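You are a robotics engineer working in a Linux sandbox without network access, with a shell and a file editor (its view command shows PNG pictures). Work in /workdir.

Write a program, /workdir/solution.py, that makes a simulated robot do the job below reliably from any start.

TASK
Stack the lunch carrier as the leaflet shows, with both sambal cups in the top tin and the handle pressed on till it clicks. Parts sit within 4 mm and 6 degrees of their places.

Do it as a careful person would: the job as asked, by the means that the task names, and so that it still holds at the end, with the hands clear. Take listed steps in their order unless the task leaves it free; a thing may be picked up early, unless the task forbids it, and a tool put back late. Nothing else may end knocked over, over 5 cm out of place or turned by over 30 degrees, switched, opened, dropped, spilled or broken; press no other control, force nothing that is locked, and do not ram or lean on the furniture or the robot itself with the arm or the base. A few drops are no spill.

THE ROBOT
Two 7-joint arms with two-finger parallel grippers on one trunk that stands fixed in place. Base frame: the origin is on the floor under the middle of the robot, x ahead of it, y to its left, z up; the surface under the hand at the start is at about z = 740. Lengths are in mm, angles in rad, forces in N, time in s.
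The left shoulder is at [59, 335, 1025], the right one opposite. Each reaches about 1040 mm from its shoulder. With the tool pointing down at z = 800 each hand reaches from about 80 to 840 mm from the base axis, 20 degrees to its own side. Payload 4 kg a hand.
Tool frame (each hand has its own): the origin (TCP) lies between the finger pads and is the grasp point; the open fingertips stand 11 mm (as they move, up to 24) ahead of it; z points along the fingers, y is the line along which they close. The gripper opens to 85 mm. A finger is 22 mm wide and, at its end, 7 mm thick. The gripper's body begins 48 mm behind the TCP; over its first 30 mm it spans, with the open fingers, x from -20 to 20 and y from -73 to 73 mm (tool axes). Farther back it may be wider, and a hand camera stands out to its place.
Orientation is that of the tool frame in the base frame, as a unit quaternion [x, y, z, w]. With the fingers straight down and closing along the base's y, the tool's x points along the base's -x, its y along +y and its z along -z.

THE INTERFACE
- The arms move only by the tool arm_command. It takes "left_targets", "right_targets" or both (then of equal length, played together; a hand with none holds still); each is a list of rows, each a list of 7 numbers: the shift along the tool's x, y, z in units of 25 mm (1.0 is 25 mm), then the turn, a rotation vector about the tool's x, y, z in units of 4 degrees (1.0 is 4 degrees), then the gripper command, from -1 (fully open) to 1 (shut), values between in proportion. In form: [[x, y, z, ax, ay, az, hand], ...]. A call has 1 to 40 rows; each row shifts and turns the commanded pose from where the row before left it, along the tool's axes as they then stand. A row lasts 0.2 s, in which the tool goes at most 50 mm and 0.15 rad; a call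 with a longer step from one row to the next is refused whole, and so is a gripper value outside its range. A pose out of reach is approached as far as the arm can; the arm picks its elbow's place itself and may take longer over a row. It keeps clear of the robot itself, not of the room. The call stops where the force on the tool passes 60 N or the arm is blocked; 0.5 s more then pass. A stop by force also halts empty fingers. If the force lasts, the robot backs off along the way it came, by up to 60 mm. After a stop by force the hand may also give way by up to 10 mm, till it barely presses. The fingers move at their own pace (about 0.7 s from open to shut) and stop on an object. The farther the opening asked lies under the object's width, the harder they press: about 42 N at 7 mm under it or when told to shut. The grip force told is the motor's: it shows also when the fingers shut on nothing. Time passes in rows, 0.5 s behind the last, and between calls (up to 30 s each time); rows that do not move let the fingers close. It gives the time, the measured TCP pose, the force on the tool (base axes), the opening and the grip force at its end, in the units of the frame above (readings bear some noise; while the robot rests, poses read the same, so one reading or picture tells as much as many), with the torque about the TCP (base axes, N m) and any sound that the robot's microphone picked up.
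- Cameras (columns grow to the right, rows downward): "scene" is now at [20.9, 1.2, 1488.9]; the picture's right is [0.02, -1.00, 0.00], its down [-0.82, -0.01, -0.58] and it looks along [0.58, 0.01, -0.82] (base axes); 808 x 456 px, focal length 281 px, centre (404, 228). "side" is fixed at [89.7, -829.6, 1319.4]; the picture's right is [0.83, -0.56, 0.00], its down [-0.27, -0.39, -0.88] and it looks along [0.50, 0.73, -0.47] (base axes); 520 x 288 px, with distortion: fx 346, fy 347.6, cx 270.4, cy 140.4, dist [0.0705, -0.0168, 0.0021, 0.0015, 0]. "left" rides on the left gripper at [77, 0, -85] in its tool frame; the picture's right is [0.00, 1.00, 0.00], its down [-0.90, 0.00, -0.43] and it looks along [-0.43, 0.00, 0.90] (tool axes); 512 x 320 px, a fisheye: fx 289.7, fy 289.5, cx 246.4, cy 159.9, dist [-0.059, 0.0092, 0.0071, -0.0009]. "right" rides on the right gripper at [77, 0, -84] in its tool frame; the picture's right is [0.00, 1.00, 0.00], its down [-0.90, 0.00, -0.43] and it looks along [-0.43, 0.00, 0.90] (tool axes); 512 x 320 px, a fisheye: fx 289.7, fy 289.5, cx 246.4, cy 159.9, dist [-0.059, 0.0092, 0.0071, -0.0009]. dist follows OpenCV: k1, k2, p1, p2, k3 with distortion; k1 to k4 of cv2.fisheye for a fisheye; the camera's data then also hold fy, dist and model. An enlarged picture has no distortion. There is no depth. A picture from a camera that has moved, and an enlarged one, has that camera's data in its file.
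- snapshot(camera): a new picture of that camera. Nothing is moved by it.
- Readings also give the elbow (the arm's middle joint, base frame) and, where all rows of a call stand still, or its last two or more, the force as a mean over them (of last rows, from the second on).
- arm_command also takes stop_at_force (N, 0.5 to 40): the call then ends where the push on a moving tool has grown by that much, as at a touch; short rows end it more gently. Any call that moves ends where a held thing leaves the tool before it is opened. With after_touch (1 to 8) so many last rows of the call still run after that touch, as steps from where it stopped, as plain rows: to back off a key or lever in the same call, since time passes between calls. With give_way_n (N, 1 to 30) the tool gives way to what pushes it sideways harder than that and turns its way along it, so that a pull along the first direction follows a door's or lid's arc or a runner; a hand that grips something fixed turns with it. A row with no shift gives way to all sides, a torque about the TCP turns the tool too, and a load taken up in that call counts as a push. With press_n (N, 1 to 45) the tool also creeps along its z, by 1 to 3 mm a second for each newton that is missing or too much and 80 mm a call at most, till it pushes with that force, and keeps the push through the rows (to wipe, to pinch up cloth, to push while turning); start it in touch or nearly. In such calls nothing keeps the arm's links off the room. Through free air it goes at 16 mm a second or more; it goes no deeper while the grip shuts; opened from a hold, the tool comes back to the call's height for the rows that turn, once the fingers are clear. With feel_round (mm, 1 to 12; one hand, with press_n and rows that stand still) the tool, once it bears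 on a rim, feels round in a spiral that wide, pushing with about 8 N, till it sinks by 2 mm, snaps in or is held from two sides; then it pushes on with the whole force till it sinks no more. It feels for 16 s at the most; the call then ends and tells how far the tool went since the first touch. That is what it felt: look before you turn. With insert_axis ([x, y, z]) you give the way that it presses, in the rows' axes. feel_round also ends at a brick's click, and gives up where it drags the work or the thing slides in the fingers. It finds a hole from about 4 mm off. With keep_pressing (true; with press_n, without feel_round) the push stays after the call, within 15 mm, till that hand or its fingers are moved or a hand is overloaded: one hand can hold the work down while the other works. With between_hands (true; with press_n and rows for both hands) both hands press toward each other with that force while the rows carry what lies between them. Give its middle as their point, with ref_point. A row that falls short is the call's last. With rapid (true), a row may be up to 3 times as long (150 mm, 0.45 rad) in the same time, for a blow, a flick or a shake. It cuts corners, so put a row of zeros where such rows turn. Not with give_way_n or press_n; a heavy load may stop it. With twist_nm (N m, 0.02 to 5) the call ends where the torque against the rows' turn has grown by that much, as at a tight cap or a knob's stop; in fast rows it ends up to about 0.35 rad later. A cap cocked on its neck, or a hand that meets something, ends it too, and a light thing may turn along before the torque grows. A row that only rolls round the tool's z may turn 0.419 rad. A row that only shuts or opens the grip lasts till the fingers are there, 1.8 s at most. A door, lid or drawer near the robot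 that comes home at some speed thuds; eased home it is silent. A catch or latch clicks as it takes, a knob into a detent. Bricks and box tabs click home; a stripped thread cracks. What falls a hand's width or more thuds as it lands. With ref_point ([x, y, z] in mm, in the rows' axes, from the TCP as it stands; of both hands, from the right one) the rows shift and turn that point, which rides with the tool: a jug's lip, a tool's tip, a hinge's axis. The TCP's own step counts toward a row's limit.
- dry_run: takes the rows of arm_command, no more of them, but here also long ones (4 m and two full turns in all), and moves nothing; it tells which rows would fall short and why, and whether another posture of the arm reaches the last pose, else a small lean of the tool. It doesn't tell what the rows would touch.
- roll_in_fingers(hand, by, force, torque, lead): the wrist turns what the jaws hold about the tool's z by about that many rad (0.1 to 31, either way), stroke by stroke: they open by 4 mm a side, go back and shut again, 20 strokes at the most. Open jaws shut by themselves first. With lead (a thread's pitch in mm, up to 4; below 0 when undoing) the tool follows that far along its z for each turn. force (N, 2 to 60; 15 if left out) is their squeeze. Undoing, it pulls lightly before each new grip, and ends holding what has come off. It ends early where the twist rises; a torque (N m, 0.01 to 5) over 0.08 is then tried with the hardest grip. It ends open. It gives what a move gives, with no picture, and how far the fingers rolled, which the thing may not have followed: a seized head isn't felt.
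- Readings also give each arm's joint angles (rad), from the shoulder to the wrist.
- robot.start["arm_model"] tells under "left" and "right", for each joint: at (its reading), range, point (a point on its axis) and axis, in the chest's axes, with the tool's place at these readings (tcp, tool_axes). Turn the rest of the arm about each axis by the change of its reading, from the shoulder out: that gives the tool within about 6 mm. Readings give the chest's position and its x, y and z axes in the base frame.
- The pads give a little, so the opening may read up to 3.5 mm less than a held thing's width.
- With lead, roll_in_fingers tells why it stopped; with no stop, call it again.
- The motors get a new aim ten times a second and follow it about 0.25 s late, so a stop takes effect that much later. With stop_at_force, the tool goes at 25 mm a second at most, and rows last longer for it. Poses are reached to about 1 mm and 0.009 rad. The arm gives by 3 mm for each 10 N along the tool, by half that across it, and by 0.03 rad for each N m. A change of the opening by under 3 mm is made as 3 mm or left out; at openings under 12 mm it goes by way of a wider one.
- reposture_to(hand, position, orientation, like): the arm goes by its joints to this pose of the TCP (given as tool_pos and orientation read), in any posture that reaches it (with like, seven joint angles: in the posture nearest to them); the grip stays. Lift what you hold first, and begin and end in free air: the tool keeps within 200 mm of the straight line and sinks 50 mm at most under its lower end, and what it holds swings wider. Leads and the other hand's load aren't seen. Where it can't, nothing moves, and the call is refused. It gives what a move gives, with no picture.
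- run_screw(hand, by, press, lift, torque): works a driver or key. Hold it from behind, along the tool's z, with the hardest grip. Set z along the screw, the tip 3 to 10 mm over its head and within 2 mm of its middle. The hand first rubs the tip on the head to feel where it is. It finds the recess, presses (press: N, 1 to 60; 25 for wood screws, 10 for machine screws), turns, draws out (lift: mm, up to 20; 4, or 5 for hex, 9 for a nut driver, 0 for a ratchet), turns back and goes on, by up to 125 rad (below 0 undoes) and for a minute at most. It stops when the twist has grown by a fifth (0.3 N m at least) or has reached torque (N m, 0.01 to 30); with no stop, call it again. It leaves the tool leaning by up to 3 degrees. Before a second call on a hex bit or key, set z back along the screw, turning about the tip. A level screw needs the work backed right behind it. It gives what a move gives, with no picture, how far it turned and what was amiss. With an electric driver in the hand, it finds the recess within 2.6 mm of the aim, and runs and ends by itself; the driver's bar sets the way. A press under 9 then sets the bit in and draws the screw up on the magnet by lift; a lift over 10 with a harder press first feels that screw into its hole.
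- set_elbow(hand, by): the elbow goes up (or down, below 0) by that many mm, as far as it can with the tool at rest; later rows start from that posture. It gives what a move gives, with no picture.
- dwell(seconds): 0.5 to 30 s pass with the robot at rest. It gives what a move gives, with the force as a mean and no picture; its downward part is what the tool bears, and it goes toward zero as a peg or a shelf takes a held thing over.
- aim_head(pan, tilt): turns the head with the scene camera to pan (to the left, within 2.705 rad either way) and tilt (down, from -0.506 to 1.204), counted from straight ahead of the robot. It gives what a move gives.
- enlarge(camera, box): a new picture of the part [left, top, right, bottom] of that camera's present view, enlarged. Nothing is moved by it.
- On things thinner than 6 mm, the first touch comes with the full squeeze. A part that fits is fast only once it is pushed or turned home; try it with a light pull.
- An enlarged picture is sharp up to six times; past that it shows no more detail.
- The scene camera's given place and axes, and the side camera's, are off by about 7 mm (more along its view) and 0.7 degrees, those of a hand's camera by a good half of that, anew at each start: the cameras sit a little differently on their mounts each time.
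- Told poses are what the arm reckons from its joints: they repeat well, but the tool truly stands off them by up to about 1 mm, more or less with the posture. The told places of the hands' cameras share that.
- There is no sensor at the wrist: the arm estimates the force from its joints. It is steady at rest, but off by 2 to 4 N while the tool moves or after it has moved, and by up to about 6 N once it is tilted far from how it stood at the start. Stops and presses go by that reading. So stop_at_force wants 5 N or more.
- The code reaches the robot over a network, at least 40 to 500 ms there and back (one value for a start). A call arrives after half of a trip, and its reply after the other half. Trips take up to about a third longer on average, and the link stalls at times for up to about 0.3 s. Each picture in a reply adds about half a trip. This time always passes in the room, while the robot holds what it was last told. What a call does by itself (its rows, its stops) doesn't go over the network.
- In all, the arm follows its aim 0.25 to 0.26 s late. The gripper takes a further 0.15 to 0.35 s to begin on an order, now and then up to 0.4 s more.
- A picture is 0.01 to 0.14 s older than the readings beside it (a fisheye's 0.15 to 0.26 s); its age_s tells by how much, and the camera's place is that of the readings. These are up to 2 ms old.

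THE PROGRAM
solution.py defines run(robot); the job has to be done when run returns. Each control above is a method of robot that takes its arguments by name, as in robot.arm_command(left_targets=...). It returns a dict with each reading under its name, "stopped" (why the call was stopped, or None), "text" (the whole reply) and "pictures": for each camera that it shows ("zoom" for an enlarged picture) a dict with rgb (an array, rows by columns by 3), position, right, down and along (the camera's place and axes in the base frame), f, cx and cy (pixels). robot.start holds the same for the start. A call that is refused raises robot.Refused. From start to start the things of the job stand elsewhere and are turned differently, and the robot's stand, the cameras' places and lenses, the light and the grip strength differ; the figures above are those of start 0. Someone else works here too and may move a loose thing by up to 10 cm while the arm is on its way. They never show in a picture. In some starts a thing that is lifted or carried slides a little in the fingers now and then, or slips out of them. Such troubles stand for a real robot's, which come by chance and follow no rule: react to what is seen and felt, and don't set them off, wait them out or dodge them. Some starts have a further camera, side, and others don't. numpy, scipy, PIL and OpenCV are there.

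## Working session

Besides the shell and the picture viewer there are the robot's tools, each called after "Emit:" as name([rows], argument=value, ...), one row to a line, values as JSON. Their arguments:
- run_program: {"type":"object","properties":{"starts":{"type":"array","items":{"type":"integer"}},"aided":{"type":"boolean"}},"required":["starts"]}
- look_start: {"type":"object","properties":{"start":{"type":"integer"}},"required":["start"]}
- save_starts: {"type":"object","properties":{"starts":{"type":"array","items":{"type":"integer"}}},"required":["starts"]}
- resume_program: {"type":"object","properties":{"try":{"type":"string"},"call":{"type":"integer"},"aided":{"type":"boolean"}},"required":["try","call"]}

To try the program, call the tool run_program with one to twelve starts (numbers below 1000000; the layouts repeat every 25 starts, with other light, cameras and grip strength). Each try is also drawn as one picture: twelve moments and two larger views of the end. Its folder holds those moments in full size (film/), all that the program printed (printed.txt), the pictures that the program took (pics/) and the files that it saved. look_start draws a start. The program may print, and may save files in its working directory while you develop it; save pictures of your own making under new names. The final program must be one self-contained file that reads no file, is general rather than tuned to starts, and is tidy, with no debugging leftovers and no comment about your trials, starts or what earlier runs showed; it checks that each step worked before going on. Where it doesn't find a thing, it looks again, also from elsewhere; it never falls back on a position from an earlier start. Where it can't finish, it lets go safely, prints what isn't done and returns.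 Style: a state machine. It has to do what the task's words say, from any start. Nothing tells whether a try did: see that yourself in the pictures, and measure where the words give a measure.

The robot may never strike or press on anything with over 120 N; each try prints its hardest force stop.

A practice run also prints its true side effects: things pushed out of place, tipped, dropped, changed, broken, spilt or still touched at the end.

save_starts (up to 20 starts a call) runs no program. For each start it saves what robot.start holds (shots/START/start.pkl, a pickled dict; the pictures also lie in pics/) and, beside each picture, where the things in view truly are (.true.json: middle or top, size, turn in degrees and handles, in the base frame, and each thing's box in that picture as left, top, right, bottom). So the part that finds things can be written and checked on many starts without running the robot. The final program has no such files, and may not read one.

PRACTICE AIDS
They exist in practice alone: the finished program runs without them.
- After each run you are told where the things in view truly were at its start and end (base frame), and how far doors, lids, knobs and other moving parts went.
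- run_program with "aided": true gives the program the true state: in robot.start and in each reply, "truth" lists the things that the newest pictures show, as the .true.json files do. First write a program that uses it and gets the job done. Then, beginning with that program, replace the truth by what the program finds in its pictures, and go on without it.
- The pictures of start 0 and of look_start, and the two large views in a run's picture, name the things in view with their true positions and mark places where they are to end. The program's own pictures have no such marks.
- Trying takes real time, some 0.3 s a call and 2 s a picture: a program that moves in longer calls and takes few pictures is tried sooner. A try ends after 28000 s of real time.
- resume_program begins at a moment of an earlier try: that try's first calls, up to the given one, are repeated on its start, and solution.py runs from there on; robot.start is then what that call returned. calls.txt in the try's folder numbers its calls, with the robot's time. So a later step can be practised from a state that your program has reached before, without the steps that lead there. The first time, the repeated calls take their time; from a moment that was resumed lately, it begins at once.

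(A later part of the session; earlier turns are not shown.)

```bash
cd /workdir && ls && wc -l dev/p*.py
```

```text
bak
build.sh
dev
dev_ctx2
pics
runs
shots
solution.py
start0
summ.py
view
  158 dev/p0_head.py
  543 dev/p1_motion.py
  447 dev/p2_vision.py
  690 dev/p3_job.py
 1838 total
```

```bash
cd /workdir && cat dev/p3_job.py | sed -n 1,420p
```

```text
# ---------------------------------------------------------------- the job

class Job:
    """The state machine. Each state is a method that returns the next state, or raises Setback."""

    PATIENCE = 8    # setbacks with one part before the job is given up
    # How far a part may sit off in the fingers, as for pose(); the pads fix it along the line on which they close.
    PLAY = {"tin": (18, 18, 18, 18, 18, 18), "cup": (18, 2, 18, 0, 18, 1.5), "lid": (18, 2, 18, 0, 18, 1.5),
            "handle": (18, 18, 3, 18, 1.5, 18)}

    def __init__(self, robot):
        self.link = Link(robot)
        self.hands = [Hand(self.link, "left"), Hand(self.link, "right")]
        self.world = World()
        self.scene = None                   # the scene camera's whole picture
        self.scene_correction = np.eye(4)
        self.landmarks = []                 # places as the scene camera told them, and as a hand measured them
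        self.first_leaflet = set()
        self.anchor = None                  # the frame's pose when a hand last measured it
        self.frame_measured = False
        self.plan = None
        self.held = None                    # the pose of the held part in the tool's frame
        self.lost_at = None                 # where the part in work was let go, or looked for in vain
        self.handled = None                 # the part that was in a hand last
        self.swept = False
        self.clicked = False
        self.setbacks = Counter()           # for each part
        self.picks = Counter()              # for each part
        self.tries = Counter()              # for each step of the present hold

    def run(self):
        state = self.begin
        while state:
            try:
                state = state()
            except Setback as setback:
                print(f"{self.name or 'end'}, {state.__name__}: {setback}")
                self.setbacks[self.name] += 1
                if state in (self.give_up, self.finish):
                    break
                self.frame_measured &= state not in (self.align, self.thread, self.seat)
                state = self.recover if self.setbacks[self.name] <= self.PATIENCE else self.give_up
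        left = [name for name in ORDER if name not in self.world.stacked]
        print("Not done: " + ", ".join(left) if left else "The lunch carrier is stacked and its handle has clicked.")

    # ------------------------------------------------------------ what is in work

    @property
    def name(self):
        """The part in work."""
        return next((name for name in ORDER if name not in self.world.stacked), None)

    @property
    def kind(self):
        return kind_of(self.name)

    @property
    def hand(self):
        return self.plan.hand

    @property
    def grasp(self):
        """The planned grasp, or the one that the picture showed."""
        return self.plan.grasp if self.held is None else self.plan.grasp._replace(tool=inverse(self.held))

    @property
    def part(self):
        """The pose of the held part."""
        return self.hand.pose @ self.held

    def loaded(self, hand):
        return self.held is not None and hand is self.hand

    def free_hands(self):
        """The hands that hold nothing, the one used last first."""
        hands = sorted(self.hands, key=lambda hand: not (self.plan and hand is self.hand))
        return [hand for hand in hands if not self.loaded(hand)]

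    def unseen(self):
        world = self.world
        return set(ORDER) - set(world.loose) - set(world.stacked) | ({"frame"} if world.frame is None else set())

    def still_holds(self):
        return abs(self.hand.width - self.plan.grasp.width) < (2.3 if self.kind in ("tin", "cup") else 4)

    # ------------------------------------------------------------ moving

    def way_to(self, hand, target, margin=0, tight=False):
        if self.loaded(hand):
            body = self.world.carried(self.name, self.grasp)
        else:
            body = gripper_outline(max(hand.opening, hand.width))
        return self.world.route(hand, hand.joints, hand.pose, target, body, self.world.obstacles(margin=margin), tight)

    def go(self, hand, target, wary=False):
        """Goes to the target over everything in the way; if wary, and able, also over where the frame may be moved."""
        for other in self.hands:
            if other is not hand and gap(other.pose, other.home)[0] > 30:
                self.park(other)
        way = (wary and self.way_to(hand, target, margin=100) or self.way_to(hand, target)
               or self.way_to(hand, target, tight=True))
        if not way:
            raise Setback(f"no way for the {hand.side} arm")
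        hand.travel(way[0], 30 if self.loaded(hand) else 42)

    def park(self, hand):
        """Brings the hand out of the scene camera's view, and an empty hand's arm into its usual posture."""
        if self.loaded(hand):
            upright = pose(*hand.home[:3, 3], heading_of(hand.home), *vector(hand.pose)[4:])
            way = self.way_to(hand, upright) or self.kind != "tin" and self.way_to(hand, hand.home)
            return hand.travel(way[0], 30) if way else self.rise(hand)
        if gap(hand.pose, hand.home)[0] > 10:
            way = self.way_to(hand, hand.home)
            hand.travel(way[0]) if way else self.rise(hand)
        if hand.home_joints is None:
            hand.home_joints = hand.joints
        if np.abs(hand.joints - hand.home_joints).max() > 0.7 or gap(hand.pose, hand.home)[0] > 30:
            self.link.call("reposture_to", hand=hand.side, position=hand.home[:3, 3].tolist(),
                           orientation=Rotation.from_matrix(hand.home[:3, :3]).as_quat().tolist(),
                           like=hand.home_joints.tolist())

    def rise(self, hand):
        """Goes up and toward the parking place, without turning, till the hand is well over everything."""
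        start = hand.pose
        for share in (0, 0.25, 0.5, 0.75):
            target = start.copy()
            target[:3, 3] += share * (hand.home[:3, 3] - start[:3, 3])
            target[2, 3] = max(start[2, 3], TABLE + POST_TOP + (170 if is_level(start) else 130))
            way = self.way_to(hand, target) or self.way_to(hand, target, tight=True)
            if way:
                return hand.travel(way[0], 30)
        raise Setback(f"no way up for the {hand.side} arm")

    def hover_over(self, hands, target, offset, headings, drawback=lambda eye: 0):
        """Brings one of the hands to where it looks down on the target; returns that hand."""
        for hand in hands:
            options = [self.world.vantage(hand, pose(heading=h, roll=180), target, offset) for h in headings]
            for T in sorted(options, key=lambda T: gap(hand.pose, T)[1] + drawback((T @ hand.mount)[:3, 3])):
                if hand.chain.awkwardness(T) < 0.9 and self.way_to(hand, T):
                    hand.opening = 85.0
                    self.go(hand, T)
                    return hand
        raise Setback("no hand can get a look at it")

    def put(self, target, speed=12.0):
        """Brings the held part to a pose in free air, and corrects what the arm misses."""
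        for _ in range(3):
            self.hand.move(target @ inverse(self.held), speed)
            off = vector(inverse(target) @ self.part)
            if np.all(np.abs(wrap(off)) < (0.4, 0.9, 1.5, 0.6, 1, 1)):
                break

    def lower(self, target, force, speed=5.0):
        """Lowers the held part till it touches; returns how far over the target it came to rest."""
        self.hand.feel(target @ inverse(self.held), force, speed)
        if not self.still_holds():
            raise Setback("it left the fingers")
        return self.part[2, 3] - target[2, 3]

    def let_go(self):
        """Opens the fingers and draws them clear of the part."""
        hand = self.hand
        self.lost_at, self.handled, self.held = hand.pose[:2, 3], self.name, None
        hand.grip(self.plan.grasp.release)
        hand.move(backed(hand.pose), 12)

    # ------------------------------------------------------------ seeing

    def note_parts(self, views, carrier):
        """Notes where the pictures show the loose parts and, if asked, the carrier; returns the names of those seen."""
        world, taken, seen = self.world, [], set()
        wanted = [name for name in ORDER if name not in world.stacked and (name != self.name or self.held is None)]
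        rests = [(sort, resting(sort, 0, 0)) for sort in dict.fromkeys(name.split()[0] for name in wanted)]
        if any(name in CUPS for name in wanted) and any(self.setbacks[name] for name in CUPS):
            rests += [("cup", resting("cup", 0, 0, 0, way)) for way in (ON_ITS_SIDE, UPSIDE_DOWN)]
        top, at = world.top()
        if carrier:
            rests.append((top, pose(z=TABLE + at[2, 3])))
        finds = [(quality, sort, T) for sort, rest in rests for view in views
                 for quality, T in find(view, sort, rest) if self.plausible(view, T, quality, sort == top)]
        for _, sort, T in sorted(finds, key=lambda found: -found[0]):
            names = [name for name in wanted + [top] if name.split()[0] == sort and name not in seen]
            radius = CUP_R if sort == "cup" else 20 if sort == "handle" else TIN_R
            if not names or any(np.linalg.norm(T[:2, 3] - at) < 0.8 * (radius + other) for at, other in taken):
                continue
            name = min(names, key=lambda name: gap(world.loose[name], T)[0] if name in world.loose else 1000)
            seen.add(name)
            taken.append((T[:2, 3], radius))
            if name == top:
                self.note_carrier(top, T)
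            else:
                world.loose[name] = settled(name, T)
                world.known_table.append(T[:2, 3])
        return seen

    def plausible(self, view, T, quality, is_carrier):
        """The carrier is never far from where it was measured, and nothing is seen through it or the leaflet."""
        if self.anchor is None:
            return True
        if is_carrier:
            return quality > 0.4 and np.linalg.norm(T[:2, 3] - self.anchor[:2, 3]) < 170
        top = apply(self.world.frame @ self.world.top()[1], [0, 0, TIN_H + 5])
        screens = [(*top[:2], 40, top[2]), *self.world.leaflet]
        return self.world.lift(line(T, view.camera), np.zeros((1, 3)), screens, 0, -2).max() < 0

    def note_carrier(self, top, T):
        """Compares a rough sighting of the carrier's top part with the frame's pose so far."""
        old = self.world.frame
        heading = heading_of(old if top == "lid" else T)
        if (not self.frame_measured or np.linalg.norm(T[:2, 3] - old[:2, 3]) > 15
                or abs(wrap(heading - heading_of(old), 180)) > 15):
            self.world.frame, self.frame_measured = self.like_anchor(resting("frame", *T[:2, 3], heading)), False

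    def like_anchor(self, frame):
        """The frame's two ends are alike; this keeps which is which."""
        flipped = self.anchor is not None and abs(wrap(heading_of(frame) - heading_of(self.anchor))) > 90
        return frame @ pose(heading=180 * flipped)

    def fit_top(self, views, frame, spread, turn):
        """Finds the frame's pose by the carrier's top part."""
        top, at = self.world.top()
        spreads = spread, spread, 3 if top == "lid" else 1.2, turn * (top != "lid"), 0, 0
        found = fit(views, kind_of(top), frame @ at, spreads, riders=self.world.solids(inverse(at)))
        return found._replace(pose=settled("frame", found.pose @ inverse(at)))

    def fit_tips(self, views, frame, spreads):
        """Refines the frame's pose by the tips of its uprights."""
        found = fit(views, "frame", frame, spreads, ["tips"], 1200, self.world.solids(np.eye(4)))
        return found._replace(pose=settled("frame", found.pose))

    def view_carrier(self):
        """A picture of the carrier from above, if possible with neither upright seen end on."""
        frame = self.world.frame

        def end_on(eye):
            return 8 * max(0, 36 - abs(abs(apply(inverse(frame), eye)[0]) - POST_X))

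        hand = self.hover_over(self.free_hands(), apply(frame, [0, 0, POST_TOP]), (28, 0, 72),
                               heading_of(frame) + np.arange(0, 360, 30), end_on)
        return hand.view(apply(frame, np.vstack([ring(80, POST_TOP), ring(70, 0)])))

    def measure_carrier(self, view):
        """Measures the frame, and how its top part sits in it; returns whether the picture shows both."""
        world, (name, at) = self.world, self.world.top()
        best = Fit(None, 0.5, [])
        for heading, spread, turn in [(0, 5, 3)] + [(heading, 20, 15) for heading in (0, 30, -30, 60, -60, 90)]:
            top = self.fit_top([view], world.frame @ pose(heading=heading), spread, turn)
            if 0.4 < top.support < 0.78:
                top = best_fit([top, self.fit_top([view], top.pose, 8, 7)])
            if top.support > ENOUGH[kind_of(name)] and not lacks_knob(view, name, top.pose @ at):
                rough = turned(view, "frame", top.pose, "tips") if name == "lid" and spread == 20 else top.pose
                tips = top if world.tips_covered() else best_fit(
                    self.fit_tips([view], rough, (play, play, 1.5, play, 0, 0)) for play in (1.2, 3))
                if tips.support > best.support + 0.03:
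                    best, top_pose = tips, top.pose @ at
                if best.support > (0.78 if spread < 20 else 0.68):
                    break
        if best.pose is None:
            return False
        world.frame = self.anchor = self.like_anchor(best.pose)
        self.frame_measured = True
        if name in world.stacked:
            sits = vector(inverse(world.frame) @ top_pose)
            world.stacked[name] = pose(*sits[:3], wrap(sits[3], 180))
        return True

    def fits_in_carrier(self, view, place):
        """Fits of the part in work: at its place, then askew or stuck over it. It can't be under its place."""
        kind, turns = self.kind, self.kind in ("tin", "handle")
        searches = [(0, (3, 3, 0.6 if kind == "cup" else 3, 3 * turns, 1, 1)), (7, (10, 10, 7, 8 * turns, 8, 8))]
        if kind == "tin":
            searches += [(rise, (6, 6, 5, 4, 12, 12)) for rise in np.arange(21, TABLE + HOVER[kind] - place[2, 3], 7)]
        elif kind == "lid":
            searches.append((5, (30, 30, 5, 0, 10, 10)))
        for rise, spread in searches:
            found = fit([view], kind, raised(place, rise), spread)
            if found.pose[2, 3] > place[2, 3] - 6:
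                yield found

    def stray_cups(self, view):
        """The poses of the cups that have slid from their places in the open top tin."""
        world, strays = self.world, {}
        for name in CUPS:
            if name in world.stacked and "lid" not in world.stacked:
                place = world.frame @ world.place(name)
                found = fit([view], "cup", place, (10, 14, 0.6, 0, 1, 1))
                if found.support > ENOUGH["cup"] and np.linalg.norm(found.pose[:2, 3] - place[:2, 3]) > 3.5:
                    strays[name] = found.pose
        return strays

    def measure_part(self, T, spread):
        """Measures the loose part in work, which the hand looks at."""
        name, kind, world = self.name, self.kind, self.world
        view = self.hand.view(apply(T, outline_of(kind) * 1.1), world.solids(world.frame))
        if world.on_carrier(T):
            found = fit([view], kind, T, (spread, spread, 5, spread * (kind in ("tin", "handle")), 5, 5))
        else:
            found = fit([view], kind, T, sliding(kind, T, spread, 1 if kind == "handle" else 2, spread))
            found = found._replace(pose=settled(name, found.pose))
        if found.support < ENOUGH[kind] or lacks_knob(view, name, found.pose):
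            self.lost_at = world.loose.pop(name)[:2, 3]
            raise Setback("it is not where it was last seen")
        world.loose[name] = found.pose
        return found.pose

    def view_held(self, more=()):
        """A picture of the held part, and of more points."""
        return self.hand.view(np.vstack([apply(self.part, outline_of(self.kind)), *more]))

    def measure_held(self, views):
        """Measures how the part sits in the fingers; the farther a fit has it moved, the better that fit has to be."""
        def weighed(spread):
            found = fit(views, self.kind, self.part, np.minimum(spread, self.PLAY[self.kind]))
            return found._replace(support=found.support - max(0, sum(gap(found.pose, self.part)) - 6) / 130)

        best = best_fit(map(weighed, (2, 4, 10, 18)))
        if best.support < ENOUGH[self.kind]:
            raise Setback("it is not seen in the fingers")
        self.held = inverse(self.hand.pose) @ best.pose

    # ------------------------------------------------------------ states: finding the things

    def begin(self):
        self.link.call("aim_head", pan=0, tilt=0.9)
        return self.survey

    def survey(self):
        """Looks over both halves of the table with the scene camera."""
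        world = self.world
        for hand in self.hands:
            self.park(hand)
        if self.scene is None:
            self.scene = self.link.call("snapshot", camera="scene")["pictures"]["scene"]
        whole = View(self.scene)
        halves = [corners((280, 1000), (-130 * sign, 740 * sign), (TABLE, TABLE + 50)) for sign in (1, -1)]
        views = [View(self.link.enlarge("scene", self.scene, whole.project(half)), self.scene_correction)
                 for half in halves]
        if len(world.stacked) < 3:
            leaflet = find_leaflet(views[0]) | find_leaflet(views[1])
            world.leaflet = self.first_leaflet | leaflet
            if self.frame_measured and not self.first_leaflet:
                self.first_leaflet = leaflet
        self.note_parts(views, carrier=True)
        if world.frame is None or not self.swept and self.unseen():
            return self.sweep
        self.swept = True
        if self.held is None and self.name not in world.loose:
            return self.inspect if self.handled == self.name else self.sweep
        if self.held is None and self.lost_at is not None:
            if np.linalg.norm(world.loose[self.name][:2, 3] - self.lost_at) < 10:
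                return self.sweep
        return self.prepare

    def sweep(self):
        """Looks over the table with the hands' cameras, from where the part in work was lost outward."""
        world, start = self.world, (500, 0) if self.lost_at is None else self.lost_at
        spots = corners((500, 740), (-470, -150, 150, 470), (TABLE,))
        missing, self.swept = self.unseen() | {self.name}, True
        for spot in sorted(spots, key=lambda spot: np.linalg.norm(spot[:2] - start)):
            hands = sorted(self.hands, key=lambda hand: -hand.sign * spot[1])
            try:
                hand = self.hover_over(hands, spot, (-20, 0, 310), range(0, 360, 45))
            except Setback:
                continue
            missing -= self.note_parts([hand.view(apply(pose(*spot), ring(330, 0)))], carrier="frame" in missing)
            if not missing:
                break
        if world.frame is None or self.name not in world.loose:
            raise Setback(f"the {'part' if self.name in missing else 'frame'} is not to be seen on the table")
        return self.prepare

    def prepare(self):
        self.lost_at = None
        if not all(hand.calibrated for hand in self.hands):
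            return self.calibrate
        # A part that lies askew on the carrier hides it, and is taken off first.
        hidden = self.name in self.world.loose and self.world.on_carrier(self.world.loose[self.name])
        return self.choose if self.frame_measured or hidden else self.measure

    def calibrate(self):
        """Finds how a hand's camera truly sits, from three views of a tin that stands on the table."""
        hand, world = next(hand for hand in self.hands if not hand.calibrated), self.world

        def bother(name):
            at = world.loose[name][:2, 3]
            crowding = max(0, 260 - np.linalg.norm(at - world.frame[:2, 3]))
            return np.linalg.norm(at - (500, 300 * hand.sign)) + 2 * crowding

        tins = sorted((name for name in TINS if name in world.loose), key=bother)
        name = tins[self.setbacks[self.name] // 2 % len(tins)]
        rough = tin = world.loose[name]
        away = tin[:3, 3] - hand.chain.shoulder
        sights = []
        for turn, offset in ((-90, (40, 0, 140)), (0, (30, 0, 250)), (90, (40, 0, 140))):
            heading = np.degrees(np.arctan2(away[1], away[0])) + turn * hand.sign
            self.hover_over([hand], tin[:3, 3], offset, [heading])
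            view = hand.view(apply(tin, ring(90, 0)))
            found = fit([view], "tin", tin, (20 if sights else 36, 20 if sights else 36, 21, 10, 1, 1), count=4000)
            found = fit([view], "tin", found.pose, (2, 2, 4, 2, 3, 3))
            if found.support < SURE - 0.07:
                raise Setback(f"the {name} tin is not where it was last seen")
            sights.append((view.told, inverse(view.camera) @ found.pose))
            tin = resting(name, *found.pose[:2, 3], heading_of(found.pose))

        def residuals(x):
            true = inverse(tin @ pose(x[6], x[7], 0, x[8]))
            offs = [wrap(vector(true @ told @ pose(*x[:6]) @ seen)) for told, seen in sights]
            return np.r_[(np.array(offs) / (0.4, 0.4, 0.7, 0.4, 0.6, 0.6)).ravel(), x[:6] / (3, 3, 6, 0.35, 0.35, 0.35)]

        solution = least_squares(residuals, np.zeros(9))
        if np.abs(solution.fun).max() > 6:
            raise Setback(f"the views of the {name} tin disagree")
        hand.correction, hand.calibrated = pose(*solution.x[:6]), True
        world.loose[name] = tin @ pose(*solution.x[6:8], 0, solution.x[8])
        self.landmarks.append((rough[:3, 3], world.loose[name][:3, 3]))
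        return self.prepare

    def measure(self):
```

```bash
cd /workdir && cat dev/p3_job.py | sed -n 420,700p
```

```text
    def measure(self):
        """Measures the carrier; the first time, it also puts the scene camera right by what the hands measured."""
        rough, view = self.world.frame, self.view_carrier()
        if not self.measure_carrier(view):
            raise Setback("the carrier is not where it was last seen")
        strays = self.stray_cups(view)
        if strays and self.held is not None:
            self.plan, self.frame_measured = self.way_to_table(), False
            return self.carry
        for name, T in strays.items():
            del self.world.stacked[name]
            self.world.loose[name] = T
        if not self.landmarks:
            return self.choose
        told, true = np.array(self.landmarks + [(rough[:3, 3], self.world.frame[:3, 3])]).transpose(1, 0, 2)
        camera = camera_pose(self.scene)

        def bearings(points, x):
            local = apply(inverse(camera @ pose(*x)), points)
            return local[:, :2] / local[:, 2:]

        def residuals(x):
            return np.r_[400 * (bearings(true, x) - bearings(told, np.zeros(6))).ravel(), x / (6, 6, 12, 0.7, 0.7, 0.7)]

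        self.scene_correction = pose(*least_squares(residuals, np.zeros(6), loss="soft_l1").x)
        self.landmarks = []
        return self.survey

    # ------------------------------------------------------------ states: one part

    def choose(self):
        """Plans the next move of the part in work. A hold that has failed twice is given up for a new one."""
        world, name = self.world, self.name
        if self.held is not None:
            self.tries["carry"] += 1
            plan = self.tries["carry"] == 1 and world.plan_held(self.hand, name, self.grasp, world.ends(name))
            self.plan = plan or self.way_to_table()
            return self.carry
        for hand in self.hands:
            self.park(hand)
        self.picks[name] += 1
        plan = self.picks[name] <= 2 * self.PATIENCE and world.next_move(self.hands, name)
        if not plan:
            raise Setback("no arm can bring it to the carrier")
        self.plan, self.tries = plan, Counter()
        world.note_attempt(name, plan)
        return self.look

    def way_to_table(self):
        sideways = self.kind == "cup" and self.plan.grasp.tool[2, 2] > -0.5
        for ends in self.world.free_spots(self.name, ON_ITS_SIDE if sideways else UPRIGHT):
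            plan = self.world.plan_held(self.hand, self.name, self.grasp, ends, relay=True)
            if plan:
                return plan
        raise Setback("no free spot to set it down")

    def pick_pose(self):
        return self.world.loose[self.name] @ pose(heading=self.plan.turn) @ self.plan.grasp.tool

    def look(self):
        """Measures the part from afar, and once more from just over it."""
        hand, part = self.hand, self.world.loose[self.name]
        hand.opening = self.plan.grasp.opening
        self.go(hand, self.world.look_pose(hand, self.name, part, self.pick_pose()))
        part = self.measure_part(part, 14)
        self.go(hand, backed(self.pick_pose()))
        self.measure_part(part, 4)
        return self.take

    def take(self):
        """Goes down, shuts the fingers, lifts the part a little and sees how it sits."""
        hand, pick = self.hand, self.pick_pose()
        hand.move(backed(pick), 12)
        if hand.feel(pick, 7) and gap(hand.pose, pick)[0] > 4:
            raise Setback("the fingers touched something on their way to it")
        hand.grip(self.plan.grasp.squeeze)
        if not self.still_holds():
            raise Setback(f"the fingers shut to {hand.width:.0f} mm")
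        self.held = inverse(hand.pose) @ self.world.loose.pop(self.name) @ pose(heading=self.plan.turn)
        hand.move(raised(hand.pose, 20), 8)
        self.measure_held([self.view_held()])
        return self.carry

    def carry(self):
        over = self.world.hover(self.name, self.plan.end, self.plan.relay)
        self.go(self.hand, over @ self.grasp.tool, wary=not self.plan.relay)
        if not self.still_holds():
            raise Setback("it left the fingers")
        return self.set_down if self.plan.relay else self.align

    def set_down(self):
        """Sets the part on the table, to be taken anew."""
        with suppress(Setback):
            self.measure_held([self.view_held()])
        self.put(raised(self.plan.end, 25))
        if self.lower(raised(self.plan.end, -2), 6) > 8:
            raise Setback("it met something over the table")
        self.world.loose[self.name] = self.plan.end
        self.let_go()
        self.lost_at = None
        return self.survey

    def align(self):
        """Sees the held part and the carrier in the same pictures, and brings the part over its place."""
        hand, world = self.hand, self.world
        seat, threads = inverse(world.frame) @ self.plan.end, self.kind in ("tin", "handle")
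        if self.kind == "lid":
            toward_camera = (hand.pose @ hand.mount)[:2, 3] - self.part[:2, 3]
            aside = pose(*toward_camera * -45 / np.linalg.norm(toward_camera)) @ hand.pose
            if hand.chain.follow(hand.joints, line(hand.pose, aside), tight=True):
                hand.move(aside, 12)
        views = [self.view_held([] if self.kind == "tin" else [apply(world.frame @ world.top()[1], ring(TIN_R, 0))])]
        if threads:
            tips = apply(world.frame, corners((-POST_X, POST_X), (0,), (POST_TOP,)))
            tip = tips[np.argmax(apply(inverse(hand.pose), tips)[:, 0])]
            views.append(hand.view(tip + corners((-4, 4), (-4, 4), (-15, 45))))
        self.measure_held(views)
        for view in views:
            view.solids.append((self.kind, self.part))
        found = best_fit((self.fit_top(views[:1], world.frame, spread, 0) for spread in (4, 14)), 0.75)
        seen = found.support > 0.5 and gap(found.pose, world.frame)[0] < 5
        if seen and self.kind == "tin":
            found = self.fit_tips(views[1:], found.pose, (3, 3, 0, 0, 0, 0))
        elif seen and self.kind == "handle":
            # From the side, a picture shows well only how far out a tip stands.
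            found = self.fit_tips(views[1:], world.frame, (4, 0.7, 3, 0, 0, 0))
        if not seen or found.support < 0.5:
            raise Setback("the carrier is not where it was last seen")
        world.frame = found.pose
        self.plan = self.plan._replace(end=world.frame @ seat)
        self.put(world.hover(self.name, self.plan.end, False))
        return self.thread if threads else self.seat

    def thread(self):
        """Lowers both slots or sockets over the tips of the uprights, and sees that they went in."""
        mouth = LUG_BOTTOM if self.kind == "tin" else SOCKET_END
        touching = raised(self.plan.end, TABLE + POST_TOP - mouth - self.plan.end[2, 3])
        if self.kind == "tin" and self.lower(raised(touching, 12), 6) > 4:
            raise Setback("it met an upright with its bottom")
        self.put(raised(touching, 4), 5)
        before = self.held
        short = self.lower(raised(touching, -7), 6, 2.5)
        self.measure_held([self.view_held()])
        if short > 3 or max(gap(before, self.held)) > 2.5:
            self.hand.move(raised(self.hand.pose, 20), 8)
            self.tries["thread"] += 1
            if self.tries["thread"] % 3 == 0:
                raise Setback("it does not go over the uprights")
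            self.put(self.world.hover(self.name, self.plan.end, False))
            return self.align
        self.held = before
        return self.seat

    def seat(self):
        """Lowers the part onto its place. If it stops short, it may have slid in the fingers and is measured anew."""
        end = self.plan.end
        if self.part[2, 3] > end[2, 3] + 20 and self.lower(raised(end, 10), 8) < 3:
            self.put(raised(end, 8), 5)
        short = self.lower(raised(end, -2.5), 7, 2.5) - 2.5
        if short > 4.5:
            self.measure_held([self.view_held()])
            self.hand.move(raised(self.hand.pose, 8), 5)
            self.tries["seat"] += 1
            if self.tries["seat"] % 3 == 0:
                raise Setback(f"it sticks {short:.0f} mm over its place")
            self.put(raised(end, self.part[2, 3] - end[2, 3]), 5)
            return self.seat
        if short < -1.8 and self.lower(raised(end, -8), 7, 2) < 2:
            raise Setback("it finds nothing to rest on")
        if self.name == TINS[0]:
            return self.pull_nearer
        return self.press if self.kind == "handle" else self.release

    def pull_nearer(self):
        """Slides a frame that stands almost out of reach a little nearer, by the first tin."""
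        frame = self.world.handier_frame(self.hands)
        if frame is not None:
            end = frame @ inverse(self.world.frame) @ self.plan.end
            if self.hand.chain.follow(self.hand.joints, line(self.hand.pose, end @ inverse(self.held))):
                self.hand.move(raised(end, 1) @ inverse(self.held), 4)
                self.plan = self.plan._replace(end=end)
                self.world.frame, self.frame_measured = frame, False
        return self.release

    def press(self):
        """Presses the handle down, harder each time, once more after it has clicked, and takes the load off again."""
        hand, rest = self.hand, self.hand.pose
        self.link.heard, depth = "", 9
        for _ in range(9):
            last, pressed = "snap" in self.link.heard, raised(rest, -depth)
            if hand.send(hand.rows(line(rest, pressed), 3) + hand.still(3)):
                break
            force = hand.reading("contact_force")[2]
            if "snap" in self.link.heard:
                rest[2, 3] = min(rest[2, 3], hand.pose[2, 3] + 1)
            hand.send(hand.rows(line(pressed, rest), 3))
            if last or force > 50 or depth > 50:
                break
            depth *= 1 + 7 / max(force, 14)
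        self.clicked = self.clicked or "snap" in self.link.heard
        return self.release

    def release(self):
        self.let_go()
        return self.inspect

    def inspect(self):
        """Looks at the carrier and sees whether the part in work sits in its place."""
        world, name, kind = self.world, self.name, self.kind
        world.loose.pop(name, None)
        world.stacked[name] = world.place(name)
        try:
            if kind == "handle" and is_level(self.hand.pose):
                view, seen = self.hand.view(apply(world.frame @ seat_of(name), outline_of(kind))), True
            else:
                view = self.view_carrier()
                seen = self.measure_carrier(view)
        finally:
            del world.stacked[name]
        if not (seen or self.measure_carrier(view) or kind in ("tin", "lid")):
            self.frame_measured = False
            raise Setback("the carrier is not where it was last seen")
        view.solids += world.solids(world.frame)
        place = world.frame @ world.place(name)
        found = best_fit(self.fits_in_carrier(view, place), ENOUGH[kind] + 0.07)
        if not found or found.support < ENOUGH[kind] or lacks_knob(view, name, found.pose):
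            print(f"{name}, inspect: it is not seen in the carrier")
            return self.sweep
        off, self.lost_at = inverse(place) @ found.pose, None
        # The handle is seen from its side, where distances show less well; once clicked, its sockets centre it.
        aside, lean = {"handle": (5.5, 4), "cup": (3.5, 10)}.get(kind, (3.5, 4))
        if np.linalg.norm(off[:2, 3]) > aside or off[2, 3] > 3.3 or tilt_of(off) > lean:
            world.loose[name] = found.pose
            raise Setback(f"it sits {np.linalg.norm(off[:3, 3]):.1f} mm and {tilt_of(off):.0f} degrees off its place")
        if kind == "handle" and not self.clicked:
            world.loose[name] = found.pose
            raise Setback("it has not clicked")
        world.stacked[name] = world.place(name) @ pose(*off[:2, 3], 0, heading_of(off))
        return self.survey if self.name else self.finish

    # ------------------------------------------------------------ states: ending and setbacks

    def finish(self):
        for hand in self.hands:
            self.park(hand)
        return None

    def recover(self):
        """Opens fingers that have shut on nothing, and looks at everything anew."""
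        if self.held is not None and self.still_holds():
            with suppress(Setback):
                self.measure_held([self.view_held()])
        elif self.plan and self.hand.opening == self.plan.grasp.squeeze:
            self.let_go()
            if self.world.on_carrier(self.hand.pose):
                return self.inspect
        return self.survey

    def give_up(self):
        """Sets down what is held and parks the hands."""
        if self.held is not None:
            if self.still_holds():
                self.plan = self.way_to_table()
                self.go(self.hand, self.world.hover(self.name, self.plan.end, True) @ self.grasp.tool)
                self.lower(raised(self.plan.end, -2), 6)
            self.let_go()
        return self.finish


def run(robot):
    Job(robot).run()
```

```bash
cd /workdir && cat dev/p0_head.py; cat dev/x4.py; cat build.sh
```

```text
"""Stacks a five-tin lunch carrier: the tins, two sambal cups, the lid and the handle.

Lengths are in mm and angles in degrees, except joint angles. A pose is a 4 x 4 matrix.
A part's own frame has z up and x along the line between its lugs, sockets or uprights.
"""
import itertools
from collections import Counter, namedtuple
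from contextlib import suppress

import cv2
import numpy as np
from scipy.ndimage import map_coordinates, maximum_filter
from scipy.optimize import least_squares
from scipy.spatial import Delaunay
from scipy.spatial.transform import Rotation

TABLE = 740.0
TINS = ("green", "yellow", "blue", "pink", "cream")
CUPS = ("cup 1", "cup 2")
ORDER = TINS + CUPS + ("lid", "handle")
UPRIGHT, ON_ITS_SIDE, UPSIDE_DOWN = range(3)

# The parts. Origins: frame, middle of the foot; tin, middle of the rim; cup, middle of
# the cap; lid, middle of the plate's top; handle, middle of the black grip.
POST_X, POST_HALF, POST_TOP, BASE_R, BASE_TOP = 68.0, 1.05, 247.0, 62.0, 7.0
TIN_R, TIN_INNER, TIN_H, TIN_PITCH, TIN_FLOOR = 60.0, 56.5, 46.0, 42.0, 7.0
FIRST_RIM = 50.0
LUG_TOP, LUG_BOTTOM, LUG_END = -8.0, -16.0, 73.5
CUP_R, CUP_H, CUP_X = 22.0, 27.0, 29.0
LID_R, LID_H, LID_PLATE, KNOB_R, KNOB_H = 61.0, 8.0, 2.0, 11.0, 24.0
GRIP_R, GRIP_HALF, BAR_UNDER, SOCKET_END = 8.0, 35.0, -40.0, -56.0


class Setback(Exception):
    """A step did not work out; the message says what was seen or felt."""


# ---------------------------------------------------------------- geometry

def pose(x=0.0, y=0.0, z=0.0, heading=0.0, lean=0.0, roll=0.0):
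    return poses(np.array([[x, y, z, heading, lean, roll]], float))[0]


def poses(vectors):
    result = np.tile(np.eye(4), (len(vectors), 1, 1))
    result[:, :3, :3] = Rotation.from_euler("ZYX", vectors[:, 3:], degrees=True).as_matrix()
    result[:, :3, 3] = vectors[:, :3]
    return result


def vector(T):
    """The arguments of pose() that give T, with the roll between 0 and 360."""
    angles = Rotation.from_matrix(T[:3, :3]).as_euler("ZYX", degrees=True)
    return np.r_[T[:3, 3], angles[:2], angles[2] % 360]


def apply(T, points):
    return np.asarray(points, float) @ T[:3, :3].T + T[:3, 3]


def inverse(T):
    return np.linalg.inv(T)


def raised(T, dz):
    return pose(z=dz) @ T


def wrap(angle, period=360.0):
    return (angle + period / 2) % period - period / 2


def heading_of(T):
    return np.degrees(np.arctan2(T[1, 0], T[0, 0]))


def tilt_of(T):
    return np.degrees(np.arccos(np.clip(T[2, 2], -1, 1)))


def gap(A, B):
    """Distance and angle between two poses."""
    turn = Rotation.from_matrix(A[:3, :3].T @ B[:3, :3]).magnitude()
    return np.linalg.norm(A[:3, 3] - B[:3, 3]), np.degrees(turn)


def between(A, B, shares):
    """Poses at these shares of the straight way from A to B."""
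    t = np.array(shares, float)[:, None]
    turn = Rotation.from_matrix(A[:3, :3].T @ B[:3, :3]).as_rotvec()
    result = np.tile(np.eye(4), (len(t), 1, 1))
    result[:, :3, :3] = A[:3, :3] @ Rotation.from_rotvec(t * turn).as_matrix()
    result[:, :3, 3] = A[:3, 3] + t * (B[:3, 3] - A[:3, 3])
    return result


def line(A, B):
    distance, angle = gap(A, B)
    return between(A, B, np.linspace(0, 1, 2 + int(max(distance / 35, angle / 10))))


def ring(radius, z, count=12):
    a = np.linspace(0, 2 * np.pi, count, endpoint=False)
    return np.c_[radius * np.cos(a), radius * np.sin(a), np.full(count, float(z))]


def corners(xs, ys, zs):
    return np.array(list(itertools.product(xs, ys, zs)), float)


def kind_of(name):
    return "tin" if name in TINS else name.split()[0]


def is_level(T):
    return abs(T[2, 2]) < 0.5


def resting(name, x, y, heading=0.0, way=UPRIGHT):
    """The pose of a part that rests on the table. The handle always lies; a cup that has fallen may rest any way."""
    kind = kind_of(name)
    if kind == "handle":
        return pose(x, y, TABLE + GRIP_R, heading, 0, 93)
    if way == ON_ITS_SIDE:
        return pose(x, y, TABLE + CUP_R + 0.6, heading, 83)
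    if way == UPSIDE_DOWN:
        return pose(x, y, TABLE - 0.6, heading, 0, 180)
    return pose(x, y, TABLE + {"frame": 0, "tin": TIN_H, "cup": CUP_H, "lid": LID_H}[kind], heading)


def way_of(T):
    return round(tilt_of(T) / 90)


def settled(name, T):
    """The pose at rest on the table that is nearest to T."""
    rolls = kind_of(name) == "cup" and is_level(T)
    return resting(name, *T[:2, 3], heading_of(T @ pose(lean=-90 * rolls)), way_of(T))


def sliding(kind, T, shift, rise, turn):
    """Amounts, as for pose() in a part's own axes, by which it may slide, rise and turn on the table."""
    up = np.argmax(np.abs(T[2, :3]))
    amounts = np.r_[np.full(3, float(shift)), np.zeros(3)]
    amounts[up], amounts[5 - up] = rise, turn * (kind == "tin" or is_level(T))
    return amounts


def seat_of(name):
    """A part's place in the finished carrier, in the frame's axes."""
    top = FIRST_RIM + TIN_PITCH * (len(TINS) - 1)
    if name in TINS:
        return pose(z=FIRST_RIM + TIN_PITCH * TINS.index(name))
    if name == "lid":
        return pose(z=top + LID_PLATE)
    if name == "handle":
        return pose(z=POST_TOP - BAR_UNDER)
    return pose(CUP_X if name == "cup 1" else -CUP_X, 0, top - TIN_H + TIN_FLOOR + CUP_H)


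# ---- EXPERIMENT: tins dropped over the uprights
_done=Counter()
_align=Job.align
def align(self):
    n=self.name
    if n in('yellow','blue','pink') and not _done['drop',n]:
        _done['drop',n]+=1; print('   X drop at hover'); self.hand.send([self.hand.still(1)[0][:6]+[1-2*self.plan.grasp.release/85]]); raise Setback('X injected')
    return _align(self)
Job.align=align
_survey=Job.survey
def survey(self):
    return self.finish if self.name=='cream' else _survey(self)
Job.survey=survey
#!/bin/sh
cd /workdir; cat dev/p0_head.py dev/p1_motion.py dev/p2_vision.py dev/p3_job.py > dev/final.py
if [ "$1" = final ]; then cp dev/final.py solution.py; else cat dev/final.py dev/debug.py > solution.py; fi
python3 -m pyflakes dev/final.py 2>/dev/null; python3 -c "exec(open('solution.py').read())"; wc -l dev/final.py
```

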